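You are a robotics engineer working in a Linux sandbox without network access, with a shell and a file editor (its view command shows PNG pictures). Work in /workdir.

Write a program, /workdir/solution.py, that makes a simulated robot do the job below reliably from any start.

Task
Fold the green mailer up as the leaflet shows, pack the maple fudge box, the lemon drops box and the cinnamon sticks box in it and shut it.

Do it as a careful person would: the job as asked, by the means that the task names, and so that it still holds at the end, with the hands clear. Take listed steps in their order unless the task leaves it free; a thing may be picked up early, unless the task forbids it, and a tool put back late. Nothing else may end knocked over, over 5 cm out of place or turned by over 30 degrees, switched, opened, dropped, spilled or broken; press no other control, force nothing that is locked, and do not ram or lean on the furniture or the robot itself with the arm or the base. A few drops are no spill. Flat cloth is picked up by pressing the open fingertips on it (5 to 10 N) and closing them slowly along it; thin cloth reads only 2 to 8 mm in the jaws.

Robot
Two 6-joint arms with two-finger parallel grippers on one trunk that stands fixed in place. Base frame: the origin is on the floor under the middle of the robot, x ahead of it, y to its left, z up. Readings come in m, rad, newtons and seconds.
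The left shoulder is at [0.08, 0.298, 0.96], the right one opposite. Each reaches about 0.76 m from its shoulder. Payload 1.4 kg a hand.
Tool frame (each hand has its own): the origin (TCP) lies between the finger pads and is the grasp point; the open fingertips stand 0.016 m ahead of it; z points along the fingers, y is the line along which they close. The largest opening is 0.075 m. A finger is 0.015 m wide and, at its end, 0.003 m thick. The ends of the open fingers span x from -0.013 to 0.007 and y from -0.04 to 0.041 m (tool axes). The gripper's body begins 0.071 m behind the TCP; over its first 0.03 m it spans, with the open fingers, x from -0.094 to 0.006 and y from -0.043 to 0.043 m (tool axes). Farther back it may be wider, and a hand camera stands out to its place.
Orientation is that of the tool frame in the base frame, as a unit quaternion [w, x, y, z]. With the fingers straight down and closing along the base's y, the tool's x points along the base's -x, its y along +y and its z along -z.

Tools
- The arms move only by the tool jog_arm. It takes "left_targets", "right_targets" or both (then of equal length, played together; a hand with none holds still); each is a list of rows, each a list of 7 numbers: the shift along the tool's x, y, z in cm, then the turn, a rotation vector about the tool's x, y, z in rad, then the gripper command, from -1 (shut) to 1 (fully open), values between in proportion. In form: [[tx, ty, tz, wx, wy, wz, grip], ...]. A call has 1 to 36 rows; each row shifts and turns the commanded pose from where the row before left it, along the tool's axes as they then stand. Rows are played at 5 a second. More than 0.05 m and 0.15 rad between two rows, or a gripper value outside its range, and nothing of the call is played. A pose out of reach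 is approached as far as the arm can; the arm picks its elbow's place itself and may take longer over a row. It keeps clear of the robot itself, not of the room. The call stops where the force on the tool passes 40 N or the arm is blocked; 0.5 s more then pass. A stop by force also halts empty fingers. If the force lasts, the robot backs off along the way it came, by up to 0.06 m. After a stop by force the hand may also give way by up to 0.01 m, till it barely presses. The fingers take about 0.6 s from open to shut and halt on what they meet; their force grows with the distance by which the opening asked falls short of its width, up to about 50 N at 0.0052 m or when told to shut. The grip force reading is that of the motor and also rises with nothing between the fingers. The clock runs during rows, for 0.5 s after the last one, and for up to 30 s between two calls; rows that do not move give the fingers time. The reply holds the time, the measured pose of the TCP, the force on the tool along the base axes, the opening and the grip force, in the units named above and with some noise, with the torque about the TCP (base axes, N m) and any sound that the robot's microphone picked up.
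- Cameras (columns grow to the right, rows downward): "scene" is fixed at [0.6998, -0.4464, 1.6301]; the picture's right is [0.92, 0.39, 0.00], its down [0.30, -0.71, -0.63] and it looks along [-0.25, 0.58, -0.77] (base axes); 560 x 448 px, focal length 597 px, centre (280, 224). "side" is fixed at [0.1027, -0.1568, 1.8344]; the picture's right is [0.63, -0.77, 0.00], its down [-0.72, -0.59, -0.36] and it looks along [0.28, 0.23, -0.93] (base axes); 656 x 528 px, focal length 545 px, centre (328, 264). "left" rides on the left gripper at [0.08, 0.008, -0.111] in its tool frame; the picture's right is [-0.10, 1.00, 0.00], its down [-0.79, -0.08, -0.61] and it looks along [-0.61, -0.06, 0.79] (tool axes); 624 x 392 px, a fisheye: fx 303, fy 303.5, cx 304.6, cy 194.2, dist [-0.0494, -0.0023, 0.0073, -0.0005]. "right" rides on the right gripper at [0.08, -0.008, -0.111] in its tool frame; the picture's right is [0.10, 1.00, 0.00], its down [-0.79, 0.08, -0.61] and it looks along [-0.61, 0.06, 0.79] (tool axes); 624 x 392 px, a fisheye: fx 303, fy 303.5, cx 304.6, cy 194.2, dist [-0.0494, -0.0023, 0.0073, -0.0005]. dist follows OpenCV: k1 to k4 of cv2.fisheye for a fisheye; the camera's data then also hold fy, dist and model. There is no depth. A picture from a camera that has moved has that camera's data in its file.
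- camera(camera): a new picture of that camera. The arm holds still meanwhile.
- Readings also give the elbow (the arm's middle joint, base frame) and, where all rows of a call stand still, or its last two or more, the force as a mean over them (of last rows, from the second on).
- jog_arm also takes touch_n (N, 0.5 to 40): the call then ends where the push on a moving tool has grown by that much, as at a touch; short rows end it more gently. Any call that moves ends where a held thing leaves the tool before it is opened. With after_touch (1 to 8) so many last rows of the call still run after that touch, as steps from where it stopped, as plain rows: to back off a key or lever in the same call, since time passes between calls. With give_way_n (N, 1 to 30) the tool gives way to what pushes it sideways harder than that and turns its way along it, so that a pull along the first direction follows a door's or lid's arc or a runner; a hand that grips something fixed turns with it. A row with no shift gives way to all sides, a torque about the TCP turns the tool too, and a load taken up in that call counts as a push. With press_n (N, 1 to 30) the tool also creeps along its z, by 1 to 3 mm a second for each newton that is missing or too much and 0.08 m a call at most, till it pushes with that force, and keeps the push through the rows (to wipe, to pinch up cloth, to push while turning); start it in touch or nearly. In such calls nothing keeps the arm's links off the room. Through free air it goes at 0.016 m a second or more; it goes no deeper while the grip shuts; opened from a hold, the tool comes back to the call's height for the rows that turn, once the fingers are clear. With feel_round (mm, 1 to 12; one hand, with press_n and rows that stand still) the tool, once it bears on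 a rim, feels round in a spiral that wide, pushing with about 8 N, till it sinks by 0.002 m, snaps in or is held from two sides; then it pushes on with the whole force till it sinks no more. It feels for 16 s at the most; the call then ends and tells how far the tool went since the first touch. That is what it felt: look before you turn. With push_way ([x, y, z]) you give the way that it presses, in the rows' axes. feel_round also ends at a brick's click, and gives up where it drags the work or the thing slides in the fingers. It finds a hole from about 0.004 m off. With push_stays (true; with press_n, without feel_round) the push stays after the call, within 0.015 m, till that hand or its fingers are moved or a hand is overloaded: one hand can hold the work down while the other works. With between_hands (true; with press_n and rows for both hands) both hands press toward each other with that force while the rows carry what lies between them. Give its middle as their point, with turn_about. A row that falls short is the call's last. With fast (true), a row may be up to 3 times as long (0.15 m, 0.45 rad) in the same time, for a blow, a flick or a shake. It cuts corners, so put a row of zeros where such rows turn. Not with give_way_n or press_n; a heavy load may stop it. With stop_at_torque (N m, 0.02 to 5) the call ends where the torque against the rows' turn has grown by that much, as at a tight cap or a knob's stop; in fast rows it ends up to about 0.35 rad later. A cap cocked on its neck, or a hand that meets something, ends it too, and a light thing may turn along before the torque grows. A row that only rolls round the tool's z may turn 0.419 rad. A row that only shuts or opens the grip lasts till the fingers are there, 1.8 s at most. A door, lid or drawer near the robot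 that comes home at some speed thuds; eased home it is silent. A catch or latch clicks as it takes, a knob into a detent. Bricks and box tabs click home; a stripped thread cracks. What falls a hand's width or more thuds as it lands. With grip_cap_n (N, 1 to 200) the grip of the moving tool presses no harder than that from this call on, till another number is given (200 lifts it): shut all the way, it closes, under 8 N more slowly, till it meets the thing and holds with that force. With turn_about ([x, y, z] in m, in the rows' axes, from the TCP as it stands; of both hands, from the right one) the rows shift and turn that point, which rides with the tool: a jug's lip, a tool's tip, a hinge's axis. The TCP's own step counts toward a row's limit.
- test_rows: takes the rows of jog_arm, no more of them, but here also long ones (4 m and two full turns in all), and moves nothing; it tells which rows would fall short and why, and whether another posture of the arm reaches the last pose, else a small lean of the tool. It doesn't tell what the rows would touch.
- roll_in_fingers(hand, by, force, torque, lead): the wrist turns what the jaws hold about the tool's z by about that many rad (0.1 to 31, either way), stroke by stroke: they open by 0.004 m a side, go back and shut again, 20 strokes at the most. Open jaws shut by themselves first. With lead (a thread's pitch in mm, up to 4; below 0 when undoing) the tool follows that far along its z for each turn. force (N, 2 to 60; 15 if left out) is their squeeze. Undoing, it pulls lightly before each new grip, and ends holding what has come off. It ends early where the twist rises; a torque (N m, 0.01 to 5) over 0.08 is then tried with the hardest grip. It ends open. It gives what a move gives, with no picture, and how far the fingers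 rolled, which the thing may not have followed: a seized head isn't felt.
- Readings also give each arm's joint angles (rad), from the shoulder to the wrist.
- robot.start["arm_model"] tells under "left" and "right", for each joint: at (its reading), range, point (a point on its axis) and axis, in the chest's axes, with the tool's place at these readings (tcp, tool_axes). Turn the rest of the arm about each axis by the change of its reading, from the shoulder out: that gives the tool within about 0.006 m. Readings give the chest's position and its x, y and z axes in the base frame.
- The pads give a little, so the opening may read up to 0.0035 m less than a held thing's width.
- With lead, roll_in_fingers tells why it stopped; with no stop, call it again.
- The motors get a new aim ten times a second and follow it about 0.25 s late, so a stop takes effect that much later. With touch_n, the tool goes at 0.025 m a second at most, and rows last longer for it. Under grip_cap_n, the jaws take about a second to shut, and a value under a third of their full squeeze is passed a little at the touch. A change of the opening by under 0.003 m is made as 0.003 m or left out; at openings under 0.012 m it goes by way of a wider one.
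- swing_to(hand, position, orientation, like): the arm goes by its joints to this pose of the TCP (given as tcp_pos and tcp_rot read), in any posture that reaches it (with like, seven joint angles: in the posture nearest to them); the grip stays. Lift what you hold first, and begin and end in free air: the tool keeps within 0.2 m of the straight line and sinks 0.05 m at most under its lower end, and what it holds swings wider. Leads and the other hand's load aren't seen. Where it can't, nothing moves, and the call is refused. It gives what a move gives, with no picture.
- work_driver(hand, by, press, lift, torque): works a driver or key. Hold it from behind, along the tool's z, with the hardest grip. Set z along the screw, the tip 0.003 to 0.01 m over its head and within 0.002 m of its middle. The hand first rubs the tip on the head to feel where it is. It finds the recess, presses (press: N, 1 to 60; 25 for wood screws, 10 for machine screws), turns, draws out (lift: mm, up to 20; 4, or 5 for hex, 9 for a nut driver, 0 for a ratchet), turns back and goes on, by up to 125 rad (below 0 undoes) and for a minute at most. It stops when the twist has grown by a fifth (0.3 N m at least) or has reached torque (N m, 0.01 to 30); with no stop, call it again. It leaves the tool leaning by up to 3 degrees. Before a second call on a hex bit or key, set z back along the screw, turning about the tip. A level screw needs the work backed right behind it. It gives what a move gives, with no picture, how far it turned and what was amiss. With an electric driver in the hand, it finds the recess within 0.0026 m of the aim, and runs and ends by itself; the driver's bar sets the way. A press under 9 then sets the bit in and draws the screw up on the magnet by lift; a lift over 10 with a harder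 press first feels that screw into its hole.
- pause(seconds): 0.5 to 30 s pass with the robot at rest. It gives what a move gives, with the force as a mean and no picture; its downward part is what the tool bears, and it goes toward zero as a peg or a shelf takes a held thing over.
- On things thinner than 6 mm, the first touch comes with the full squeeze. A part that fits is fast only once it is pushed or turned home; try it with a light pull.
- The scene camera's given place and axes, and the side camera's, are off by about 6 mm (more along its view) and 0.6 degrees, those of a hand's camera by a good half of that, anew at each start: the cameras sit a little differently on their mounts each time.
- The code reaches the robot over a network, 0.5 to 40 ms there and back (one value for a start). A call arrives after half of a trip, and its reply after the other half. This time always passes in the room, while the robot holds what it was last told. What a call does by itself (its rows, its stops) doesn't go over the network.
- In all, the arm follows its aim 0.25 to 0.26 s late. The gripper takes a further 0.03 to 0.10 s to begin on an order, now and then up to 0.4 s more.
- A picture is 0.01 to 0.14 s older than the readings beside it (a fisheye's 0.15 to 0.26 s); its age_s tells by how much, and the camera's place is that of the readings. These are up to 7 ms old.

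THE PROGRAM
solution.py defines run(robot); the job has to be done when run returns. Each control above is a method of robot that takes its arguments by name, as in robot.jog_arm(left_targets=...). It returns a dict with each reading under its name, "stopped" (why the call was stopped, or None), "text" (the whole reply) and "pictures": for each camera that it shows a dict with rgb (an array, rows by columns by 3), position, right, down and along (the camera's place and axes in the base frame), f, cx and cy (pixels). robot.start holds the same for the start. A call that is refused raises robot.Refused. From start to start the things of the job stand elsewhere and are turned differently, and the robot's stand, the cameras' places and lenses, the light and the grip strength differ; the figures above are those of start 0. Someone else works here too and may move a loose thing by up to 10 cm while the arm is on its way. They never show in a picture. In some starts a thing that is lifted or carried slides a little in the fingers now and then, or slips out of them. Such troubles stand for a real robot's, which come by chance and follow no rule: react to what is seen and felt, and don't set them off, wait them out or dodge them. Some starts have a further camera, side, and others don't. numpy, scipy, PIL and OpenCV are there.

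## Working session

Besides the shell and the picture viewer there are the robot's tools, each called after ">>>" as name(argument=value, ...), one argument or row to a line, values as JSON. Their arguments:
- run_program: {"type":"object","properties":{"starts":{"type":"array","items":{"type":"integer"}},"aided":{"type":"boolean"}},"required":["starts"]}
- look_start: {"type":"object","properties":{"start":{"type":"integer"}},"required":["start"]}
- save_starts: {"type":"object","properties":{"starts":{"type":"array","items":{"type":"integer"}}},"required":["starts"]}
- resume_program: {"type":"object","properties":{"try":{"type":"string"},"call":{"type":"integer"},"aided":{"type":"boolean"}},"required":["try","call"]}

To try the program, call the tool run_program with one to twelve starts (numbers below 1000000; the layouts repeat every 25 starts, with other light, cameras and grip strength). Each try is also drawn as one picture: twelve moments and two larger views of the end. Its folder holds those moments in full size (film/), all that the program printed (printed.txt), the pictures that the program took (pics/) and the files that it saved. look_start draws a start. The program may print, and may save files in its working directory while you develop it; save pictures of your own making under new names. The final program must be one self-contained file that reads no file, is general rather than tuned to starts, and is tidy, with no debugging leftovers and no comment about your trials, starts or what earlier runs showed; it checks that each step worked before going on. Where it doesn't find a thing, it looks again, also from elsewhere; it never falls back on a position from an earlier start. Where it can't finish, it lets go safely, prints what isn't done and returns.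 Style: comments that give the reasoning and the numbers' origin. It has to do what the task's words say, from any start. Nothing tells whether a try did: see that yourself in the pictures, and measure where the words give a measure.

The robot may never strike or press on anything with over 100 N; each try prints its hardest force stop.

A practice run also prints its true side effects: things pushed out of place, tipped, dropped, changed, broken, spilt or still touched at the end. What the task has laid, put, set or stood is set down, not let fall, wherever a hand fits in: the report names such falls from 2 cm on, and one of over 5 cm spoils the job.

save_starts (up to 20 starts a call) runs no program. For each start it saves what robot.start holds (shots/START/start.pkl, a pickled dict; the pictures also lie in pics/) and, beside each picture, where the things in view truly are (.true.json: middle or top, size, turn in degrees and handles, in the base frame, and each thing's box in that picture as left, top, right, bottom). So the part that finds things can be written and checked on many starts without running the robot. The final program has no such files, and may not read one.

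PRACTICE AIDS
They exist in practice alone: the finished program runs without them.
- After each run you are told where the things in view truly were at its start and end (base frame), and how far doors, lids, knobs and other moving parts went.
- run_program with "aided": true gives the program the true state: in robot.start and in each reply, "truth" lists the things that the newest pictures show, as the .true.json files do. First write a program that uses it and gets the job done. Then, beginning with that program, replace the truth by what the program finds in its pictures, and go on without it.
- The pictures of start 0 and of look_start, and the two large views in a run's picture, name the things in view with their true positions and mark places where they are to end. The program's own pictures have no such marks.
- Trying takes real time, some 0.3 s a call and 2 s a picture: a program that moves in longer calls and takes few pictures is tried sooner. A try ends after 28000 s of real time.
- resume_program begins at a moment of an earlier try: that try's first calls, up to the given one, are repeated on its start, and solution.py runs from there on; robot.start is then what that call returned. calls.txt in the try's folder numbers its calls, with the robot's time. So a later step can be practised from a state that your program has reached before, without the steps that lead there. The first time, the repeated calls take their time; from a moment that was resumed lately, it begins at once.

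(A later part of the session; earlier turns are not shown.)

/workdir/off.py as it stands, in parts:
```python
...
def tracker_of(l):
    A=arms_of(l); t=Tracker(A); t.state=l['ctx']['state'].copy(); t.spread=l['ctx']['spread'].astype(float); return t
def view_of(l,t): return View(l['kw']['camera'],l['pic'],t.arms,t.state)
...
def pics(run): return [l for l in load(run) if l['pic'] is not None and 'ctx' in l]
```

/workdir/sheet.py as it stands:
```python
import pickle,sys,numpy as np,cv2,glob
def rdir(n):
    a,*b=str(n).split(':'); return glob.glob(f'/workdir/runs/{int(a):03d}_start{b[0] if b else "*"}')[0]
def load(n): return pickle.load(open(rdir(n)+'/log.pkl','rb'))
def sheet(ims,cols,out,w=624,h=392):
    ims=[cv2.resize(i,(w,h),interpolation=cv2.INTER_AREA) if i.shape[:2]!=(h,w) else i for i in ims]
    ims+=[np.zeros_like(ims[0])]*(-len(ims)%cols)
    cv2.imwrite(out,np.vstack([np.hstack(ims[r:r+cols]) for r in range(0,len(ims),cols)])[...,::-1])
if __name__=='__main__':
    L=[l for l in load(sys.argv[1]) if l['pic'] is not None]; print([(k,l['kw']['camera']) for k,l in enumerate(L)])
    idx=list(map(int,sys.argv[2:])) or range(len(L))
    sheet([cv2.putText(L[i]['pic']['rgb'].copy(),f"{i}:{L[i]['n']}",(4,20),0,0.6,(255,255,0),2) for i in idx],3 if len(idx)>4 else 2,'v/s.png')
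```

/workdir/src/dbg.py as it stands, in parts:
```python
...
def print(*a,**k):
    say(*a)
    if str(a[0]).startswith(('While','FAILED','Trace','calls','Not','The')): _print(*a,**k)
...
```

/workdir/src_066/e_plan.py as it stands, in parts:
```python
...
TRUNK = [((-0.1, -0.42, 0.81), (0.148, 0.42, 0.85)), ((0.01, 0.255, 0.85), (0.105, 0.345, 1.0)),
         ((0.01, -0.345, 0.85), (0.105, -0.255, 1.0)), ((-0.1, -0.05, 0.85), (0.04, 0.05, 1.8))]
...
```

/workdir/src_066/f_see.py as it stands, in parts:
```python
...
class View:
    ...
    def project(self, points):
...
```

View /workdir/v/s.png

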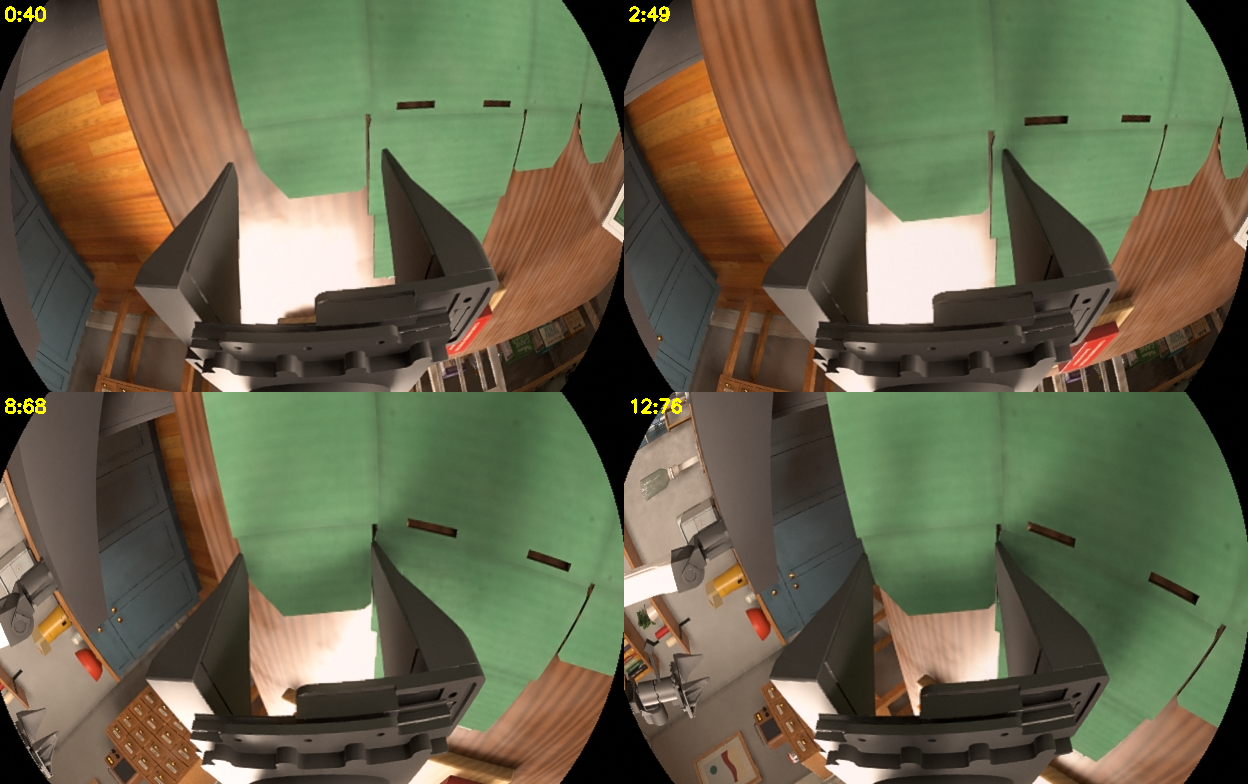

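```bash
cd /workdir && sed -n '/CKPT F /,$p' runs/066_start38/notes.txt | grep -v "look\|touch\|lag\|felt" | cut -c1-150; echo; sed -n '/CKPT F1 /,$p' runs/066_start43/notes.txt | grep -v "look\|touch\|lag\|felt" | cut -c1-150 | head -30; grep -n "FIN\b\|FIN =" src/c_shape.py; cat src/c_shape.py | head -40
```

```text
CKPT F call 41 clock 71.7 wall 93
relocate [('left', 0.3, 0.184, -18)]
  48 hold: off [0 3 1] w 69.9 F [0 -2 13]  moved [-2 5 1]
  53 slid: off [-14 0 8] rot [-2 13 -2] w 69.0 F [-11 0 22]  moved [-2 5 1]
   58 see0 427/489 [] [0 -6 0]  | 
CKPT F0 call 58 clock 92.7 wall 131
--- front pinch_ear left 12
  70 shut: off [0 -2 0] w 68.6 F [-1 -1 22]  moved [-2 4 0]
  71 rolled: off [1 -2 1] w 68.4 F [3 -2 16] front=7 feR=3 moved [-2 4 0]
  72 rolled: off [1 3 -1] w 43.3 F [5 0 9] front=0 feR=1 moved [-2 2 0]
While folding the front: the edge has slipped out of the pinch.
   77 see0 405/448 ['front 0'] [0 -6 0]  | 
--- front pinch_ear left 12
  94 shut: off [-1 -4 0] w 67.2 F [-1 2 22]  moved [-1 3 0]
  95 rolled: off [-1 -4 1] w 67.0 F [3 -2 15] front=8 feR=3 moved [-1 3 0]
  96 rolled: off [-1 -4 0] w 63.6 F [3 -2 12] front=15 moved [-1 3 0]
Stopped: stopped in row 9 (left hand): the held thing left the tool; the comman
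  97 rolled: off [0 -1 -4] w 47.1 F [1 1 0] feR=-0 moved [-1 3 0]
  98 rolled: off [0 9 -21] rot [4 -1 -1] F [3 2 8] front=12
While folding the front: the edge has slipped out of the pinch.
   103 see0 328/362 ['front 11'] [0 -6 0]  | 
--- front pinch_ear left 11
  114 shut: off [-1 -6 0] w 65.3 F [-1 1 22]  moved [-2 3 0]
  115 rolled: off [-1 -5 1] w 65.0 F [4 -3 15] front=19 moved [-2 3 0]
  116 rolled: off [-1 -5 1] w 62.5 F [5 -2 12] front=27 moved [-2 3 0]
Stopped: stopped in row 9 (left hand): the held thing left the tool; the comman
  117 rolled: off [1 1 -9] w 31.1 F [-1 0 0] front=16 moved [-2 2 0]
While folding the front: the edge has slipped out of the pinch.
   122 see0 331/366 ['front 16'] [0 -6 0]  | 
CKPT F1 call 122 clock 183.3 wall 243
relocate [('left', 0.3, 0.179, -16)]
  129 hold: off [-1 0 1] w 69.9 F [1 0 14]  moved [-2 6 0]
  134 slid: off [-9 -2 6] rot [-2 8 1] w 69.3 F [-10 -5 20]  moved [-2 6 0]
   139 see0 416/469 [] [0 -6 0]  | 
relocate [('left', 0.298, 0.18, -16)]
  146 hold: off [-2 1 2] w 69.9 F [2 0 14]  moved [-2 6 0]
  147 slid: off [-6 -1 2] w 69.9 F [-6 0 11]  moved [-2 6 0]
   152 see0 413/468 [] [1 -6 0]  | 
relocate [('left', 0.298, 0.18, -16)]
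  159 hold: off [-2 1 1] w 69.9 F [3 0 14]  moved [-2 6 0]
  160 slid: off [-6 -1 2] w 69.9 F [-7 -1 12]  moved [-2 6 0]
   165 see0 415/469 [] [1 -6 0]  | 
relocate [('left', 0.298, 0.18, -16)]
  172 hold: off [0 1 1] w 69.9 F [1 0 14]  moved [-2 6 0]
  173 slid: off [-5 -1 2] w 69.9 F [-8 0 13]  moved [-2 6 0]
   178 see0 415/468 [] [1 -6 0]  | 
relocate [('left', 0.298, 0.18, -16)]
  185 hold: off [-2 1 1] w 69.9 F [0 0 16]  moved [-2 6 0]
  187 slid: off [-6 -1 2] w 69.8 F [-7 -2 14]  moved [-2 6 0]
   192 see0 419/470 [] [1 -6 0]  | 
relocate [('left', 0.298, 0.18, -16)]
  199 hold: off [-2 3 1] w 69.9 F [0 -1 14]  moved [-2 6 0]
  200 slid: off [-5 0 1] w 69.9 F [-7 -1 14]  moved [-2 6 0]
   205 see0 413/467 [] [1 -6 0]  | 
FAILED the front does not stay folded
calls 206 wall 336 cpu 17

CKPT F1 call 127 clock 195.4 wall 225
--- front raise_front left 2
  140 shut: off [-2 -4 1] w 66.0 F [2 -1 21] Ft [-3 1 1] front=8 moved [5 -3 -1]
  141 rolled: off [1 -4 2] w 66.0 F [3 -2 10] Ft [-4 1 1] front=16 moved [5 -3 -1]
  142 rolled: off [2 -5 4] w 60.5 F [-1 -2 6] Ft [-4 0 1] front=25 moved [6 -2 -1]
  143 rolled: off [2 1 -6] w 45.3 F [-3 -3 8] Ft [-4 -1 1] front=10 moved [6 -2 -1]
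  144 rolled: off [6 9 -19] rot [3 -3 -1] F [-2 -2 3] Ft [-4 -1 1]  moved [6 -2 -1]
While folding the front: the edge has slipped out of the pinch.
   149 see0 318/327 ['front 11'] [-4 3 0]  | 
--- front raise_front left 2
  167 shut: off [1 -5 -1] w 67.0 F [0 1 22] Ft [-4 1 1]  moved [5 -2 -1]
  168 rolled: off [4 -3 0] w 67.0 F [5 -1 10] Ft [-4 1 1] front=18 moved [5 -2 -1]
  169 rolled: off [4 -3 0] w 66.7 F [-3 -1 8] Ft [-4 0 1] front=27 moved [5 -2 -1]
  170 rolled: off [3 1 -5] w 52.4 F [-3 -2 11] Ft [-4 -2 2] front=15 moved [6 -3 -1]
  171 rolled: off [8 10 -21] rot [3 -3 -2] F [-2 -1 3] Ft [-4 -2 2]  moved [5 -8 -1]
While folding the front: the edge has slipped out of the pinch.
   176 see0 308/310 ['front 14'] [-3 3 1]  | 
relocate [('left', 0.294, 0.155, -47)]
  183 hold: off [-1 1 0] w 69.8 F [-1 -1 14]  moved [4 0 0]
  184 slid: off [-2 -2 0] w 69.8 F [-4 -3 12]  moved [4 0 0]
   189 see0 476/508 [] [-3 3 1]  | 
relocate [('left', 0.294, 0.149, -47)]
  196 hold: off [1 -2 0] w 69.8 F [-1 0 18]  moved [4 1 -1]
  197 slid: off [-5 -2 1] w 69.8 F [-7 1 14]  moved [4 1 0]
   202 see0 476/503 [] [-3 3 1]  | 
relocate [('left', 0.294, 0.148, -47)]
  209 hold: off [-2 -2 1] w 69.8 F [2 1 13]  moved [4 0 -1]
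  214 slid: off [-7 -2 5] rot [-1 6 -1] w 69.4 F [-8 0 18]  moved [4 0 -1]
   219 see0 477/507 [] [-3 3 1]  | 
relocate [('left', 0.294, 0.148, -47)]
7:FIN = np.array([[0, 2.5, -5], [5, 4, -9], [10, 5, -13], [20, 8, -23], [30, 11, -33], [40, 14, -43],
9:FINGER = np.array([[x, y, 16 - depth] for depth, thick, back in FIN
12:                         for x in (6, np.interp(depth, FIN[:, 0], FIN[:, 2]))
13:                         for y in (0, np.interp(depth, FIN[:, 0], FIN[:, 1]))]) / 1000


# ------------------------------------------------------- the robot's shape
# Measured on pictures that one hand took of the other (mm, tool axes). A finger is a
# fin: at each depth behind its tip it has a thickness and reaches that far to -x.
TIP = 0.016
FIN = np.array([[0, 2.5, -5], [5, 4, -9], [10, 5, -13], [20, 8, -23], [30, 11, -33], [40, 14, -43],
                [50, 17.5, -54], [60, 21, -70], [70, 25, -94], [85, 25, -94]])
FINGER = np.array([[x, y, 16 - depth] for depth, thick, back in FIN
                   for x in np.linspace(6, back, 2 + int(depth // 18)) for y in (0, thick)]) / 1000
FINGER_EDGES = np.array([[x, y, 16 - depth] for depth in np.arange(0, 70, 2.5)
                         for x in (6, np.interp(depth, FIN[:, 0], FIN[:, 2]))
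                         for y in (0, np.interp(depth, FIN[:, 0], FIN[:, 1]))]) / 1000
RAIL = np.array([[-96, -58, -71], [9, 58, -55]]) / 1000    # the plate and racks that the fingers run on
RAIL_POINTS = np.array([[x, y, z] for x in np.linspace(*RAIL[:, 0], 4) for y in np.linspace(*RAIL[:, 1], 5) for z in RAIL[:, 2]])
HAND_BALLS = np.array([[x, y, -84, 16] for x in (-8, -44, -80) for y in (-30, 0, 30)]
                      + [[-44, 0, z, 32] for z in (-115, -145, -175, -200)] + [[-78, 0, -118, 22]]
                      + [[15, 0, -100, 9], [35, 0, -103, 9], [55, 0, -105, 9], [84, 0, -114, 21]]) / 1000


def finger_points(p, R, opening):
    both = np.vstack([(FINGER + opening / 2 * Y) * [1, side, 1] for side in (1, -1)])
    return p[..., None, :] + both @ np.swapaxes(R, -1, -2)


def hand_corners(p, R, opening):
    """Enough points of the fingers and their rail to keep them off large things."""
    half = np.array([[6, 2.5, 16], [-5, 2.5, 16], [6, 11, -14], [-33, 11, -14], [-62, 19, -39]]) / 1000 + opening / 2 * Y
    half = np.vstack([half, np.array([[x, 58, z] for x in (9, -43, -96) for z in (-55, -71)]) / 1000])
    return p[..., None, :] + np.vstack([half, half * [1, -1, 1]]) @ np.swapaxes(R, -1, -2)


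def arm_balls(hand, q):
    """Balls that cover the hand's body, the wrist motors and the two long links."""
    p, R, at, axes = forward(hand, q)
    shoulder, elbow, wrist, roll = (at[..., i, :] for i in range(1, 5))
    across, hinge = axes[..., 3, :], axes[..., 4, :]
    balls = [(roll + 0.045 * hinge, 0.034), (roll + 0.072 * hinge, 0.036), (wrist + 0.05 * hinge, 0.036),
             (wrist + 0.012 * across, 0.038), (wrist - 0.012 * across, 0.038)]
    balls += [(elbow + k * (wrist - elbow), r) for k, r in ((0, 0.05), (0.2, 0.055), (0.4, 0.045), (0.6, 0.04), (0.8, 0.038))]
```

```bash
cd /workdir && cat off.py | head -40; grep -n "def \|^class " src/f_see.py; cat > t33.py <<'E'
from off import *
import sheet as sh
L=load('66:28'); P=[l for l in L if 'ctx' in l]
print([(l['n'],l['kw']['camera']) for l in P])
E
python t33.py
```

```text
from lib import *
import sys
def arms_of(l):
    A={}
    for h,d in l['ctx']['arms'].items(): a=Arm.__new__(Arm); a.__dict__.update(d); A[h]=a
    return A
def tracker_of(l):
    A=arms_of(l); t=Tracker(A); t.state=l['ctx']['state'].copy(); t.spread=l['ctx']['spread'].astype(float); return t
def view_of(l,t): return View(l['kw']['camera'],l['pic'],t.arms,t.state)
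def truth_of(l): return true_mailer({k:dict(v) for k,v in l['truth'].items()},l['fresh'])
def pics(run): return [l for l in load(run) if l['pic'] is not None and 'ctx' in l]
17:class View:
20:    def __init__(self, name, picture, arms, state):
33:    def like(self, tint, within):
37:    def place(self, state):
46:    def project(self, points):
57:    def rays(self, pixels):
67:    def sample(self, image, pixels):
70:    def robot_depth(self, pad=0.006):
96:    def shows(self, points, pixels=None):
104:    def values(self, image, points):
109:    def covered(self, mailer):
116:    def distance(self, mailer, pixels):
129:    def camera_motion(self, points):
137:    def slope(self, points, normals):
141:    def normals(self, points, along, outward):
148:def rim_samples():
167:class Edges:
174:    def __init__(self, view, mailer):
202:    def find(self, view, reach):
211:def likeliest(view, pixels, normals, reach, response):
215:    def profile(image, shift):
227:def green_ends(view, _, profile, green=None):
233:def brown_line(view, width, profile):
240:def light_step(view, _, profile):
246:class Fit:
249:    def __init__(self, state, spread, panel, kind, found, surprise):
255:    def support(self, crease):
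259:    def sure_of(self, crease):
264:class Tracker:
265:    def __init__(self, arms):
277:    def mailer(self):
280:    def reset(self, index, value, size):
285:    def expect(self, angles, size):
289:    def loosen(self, shift, angle):
294:    def moved_to(self, place):
298:    def rest(self, held):
308:    def flatten(self, point):
315:    def unflatten(self):
319:    def stir(self, names):
326:    def fork(self):
331:    def follow_arms(self):
342:    def solve(self, state, slopes, offsets, sigmas, groups, scale):
354:    def fit(self, views, rounds=7):
375:    def accept(self, state, spread):
379:    def fit_fingers(self, view):
[(4, 'left'), (7, 'left'), (11, 'right'), (14, 'right'), (16, 'scene'), (17, 'side'), (20, 'left'), (23, 'left'), (26, 'left'), (30, 'right'), (33, 'right'), (36, 'right'), (40, 'left'), (43, 'left'), (56, 'scene'), (57, 'side'), (59, 'left'), (62, 'left'), (66, 'left'), (80, 'scene'), (81, 'side'), (83, 'left'), (86, 'left'), (89, 'left'), (100, 'scene'), (101, 'side'), (103, 'left'), (106, 'left'), (109, 'left'), (122, 'scene'), (123, 'side'), (125, 'left'), (128, 'left'), (131, 'left'), (142, 'scene'), (143, 'side'), (145, 'left'), (148, 'left'), (151, 'left'), (163, 'scene'), (164, 'side'), (166, 'left'), (169, 'left'), (173, 'left'), (184, 'scene'), (185, 'side'), (187, 'left')]
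```

```bash
cd /workdir && cat > t33.py <<'E'
from off import *
import sheet as sh
def draw(v,rgb):
    im=cv2.resize(rgb,None,fx=2,fy=2,interpolation=cv2.INTER_CUBIC)
    for lo,hi in TRUNK[:1]:
        C=np.array(list(itertools.product(*zip(lo,hi))))
        for a,b in itertools.combinations(C,2):
            if (a!=b).sum()==1:
                pts=np.linspace(a,b,120); px=v.project(pts); ok=(pts-v.eye)@v.axes[:,2]>0 if hasattr(v,'axes') else np.ones(120,bool)
                for u in px[ok]:
                    if np.isfinite(u).all() and np.abs(u).max()<2000: cv2.circle(im,tuple(int(c) for c in np.round(2*u+.5)),1,(255,255,0),-1)
    return im
ims=[]
for run,n in (('66:28',184),('66:28',185),('66:28',187),('66:38',205)):
    l=[l for l in pics(run) if l['n']==n][0]; t=tracker_of(l); v=view_of(l,t); ims.append(draw(v,l['pic']['rgb']))
sh.sheet(ims,2,'v/s.png',936,640)
E
sed -n 17,66p src/f_see.py; python t33.py
```

```text
class View:
    """A picture, and the camera's pose as the filter corrects it."""

    def __init__(self, name, picture, arms, state):
        self.name, self.data = name, picture
        r, g, b = np.moveaxis(gaussian_filter(picture['rgb'].astype(np.float32), (0.7, 0.7, 0)), -1, 0)
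        self.light = (r + g + b) / 3
        self.excess = g - (r + b) / 2
        self.green = (g - r) / (self.light + 15)    # card about 0.4, grey 0, wood below 0
        self.tint = (r - g + 1j * (g - b)) / (np.maximum(r, g) + 8)    # the colour without its brightness
        self.read = arms[name].seat if name in HANDS else camera_pose(picture)
        self.arms = {hand: (arm.q_read - arm.slack(), arm.width) for hand, arm in arms.items()}
        self.carried = arms[name].carried if name in HANDS else None
        self.place(state)
        self.depth = self.robot_depth()

    def like(self, tint, within):
        """From 1 for a colour down to -1 for any that is so far from it."""
        return np.clip(3 - 4 * np.abs(self.tint - tint) / within, -1, 1).astype(np.float32)

    def place(self, state):
        self.joints = {hand: q + state[LASTING[hand]] + state[PASSING[hand]] for hand, (q, _) in self.arms.items()}
        p, R = self.read
        if self.name in HANDS:
            self.tool = forward(self.name, self.joints[self.name])
            p, R = self.tool[0] + self.tool[1] @ p, self.tool[1] @ R
        mount = state[MOUNT[self.name]]
        self.eye, self.axes = p + R @ mount[:3], R @ turn(mount[3:])

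    def project(self, points):
        d = self.data
        x, y, z = np.moveaxis((points - self.eye) @ self.axes, -1, 0)
        if 'dist' not in d:
            z = np.maximum(z, 1e-3)
            return np.stack([d['cx'] + d['f'] * x / z, d['cy'] + d['f'] * y / z], -1)
        r = np.maximum(np.hypot(x, y), 1e-9)
        a = np.minimum(np.arctan2(r, z), 1.5)
        s = a * np.polyval([*d['dist'][::-1], 1], a * a) / r
        return np.stack([d['cx'] + d['f'] * x * s, d['cy'] + d['fy'] * y * s], -1)

    def rays(self, pixels):
        d = self.data
        u = (pixels - [d['cx'], d['cy']]) / [d['f'], d.get('fy', d['f'])]
        r = np.maximum(np.linalg.norm(u, axis=-1, keepdims=True), 1e-9)
        a = np.arctan(r)
        if 'dist' in d:
            for _ in range(6):
                a = r / np.polyval([*d['dist'][::-1], 1], a * a)
        return np.concatenate([u / r * np.sin(a), np.cos(a)], -1) @ self.axes.T
```

View /workdir/v/s.png

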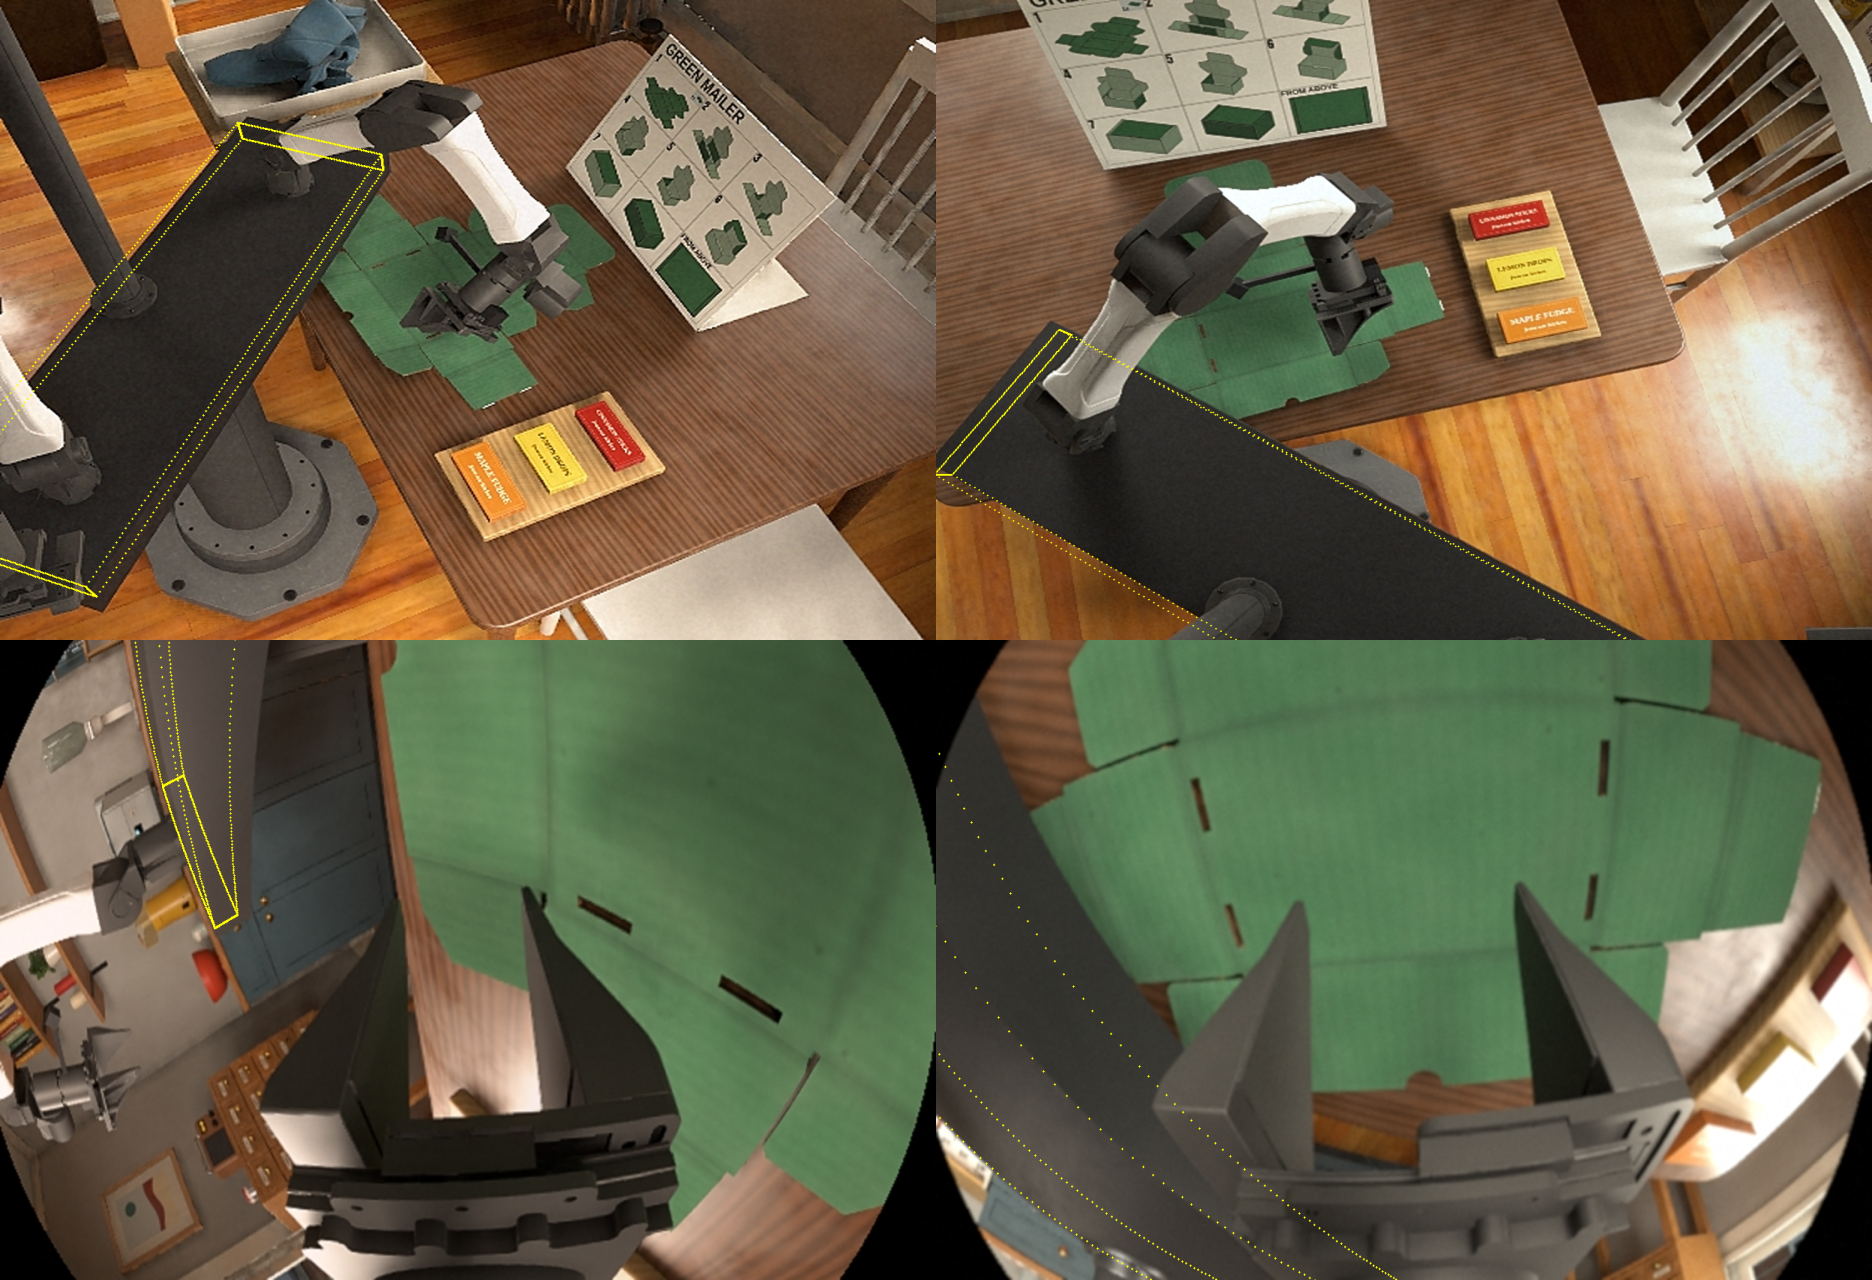

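```bash
cd /workdir && cat > t33.py <<'E'
from off import *
import sheet as sh
def draw(v,rgb):
    im=cv2.resize(np.clip(rgb*1.8,0,255).astype(np.uint8),None,fx=2,fy=2,interpolation=cv2.INTER_CUBIC)
    for z,c in ((0.77,(255,0,0)),(0.78,(0,255,0)),(0.79,(0,128,255)),(0.80,(255,255,0)),(0.84,(255,0,255)),(0.85,(255,255,255)),(0.86,(0,255,255))):
        pts=np.linspace([0.15,-.44,z],[0.15,.44,z],160); px=v.project(pts); ok=(pts-v.eye)@v.axes[:,2]>0
        for u in px[ok]:
            if np.abs(u).max()<2000: cv2.circle(im,tuple(int(c) for c in np.round(2*u+.5)),1,c,-1)
    return im
ims=[]
for run,n in (('66:28',184),('66:28',187),('66:28',59),('66:38',205)):
    l=[l for l in pics(run) if l['n']==n][0]; t=tracker_of(l); v=view_of(l,t); im=draw(v,l['pic']['rgb']); ims.append(im[100:884,:700] if n==184 else im[:784,:700]); print(v.eye)
sh.sheet(ims,2,'v/s.png',700,784)
E
python t33.py
```

```text
[0.6767 -0.6285 1.972]
[0.3178 0.2502 0.8695]
[0.3561 0.2401 0.8785]
[0.3193 0.2552 0.9284]
```

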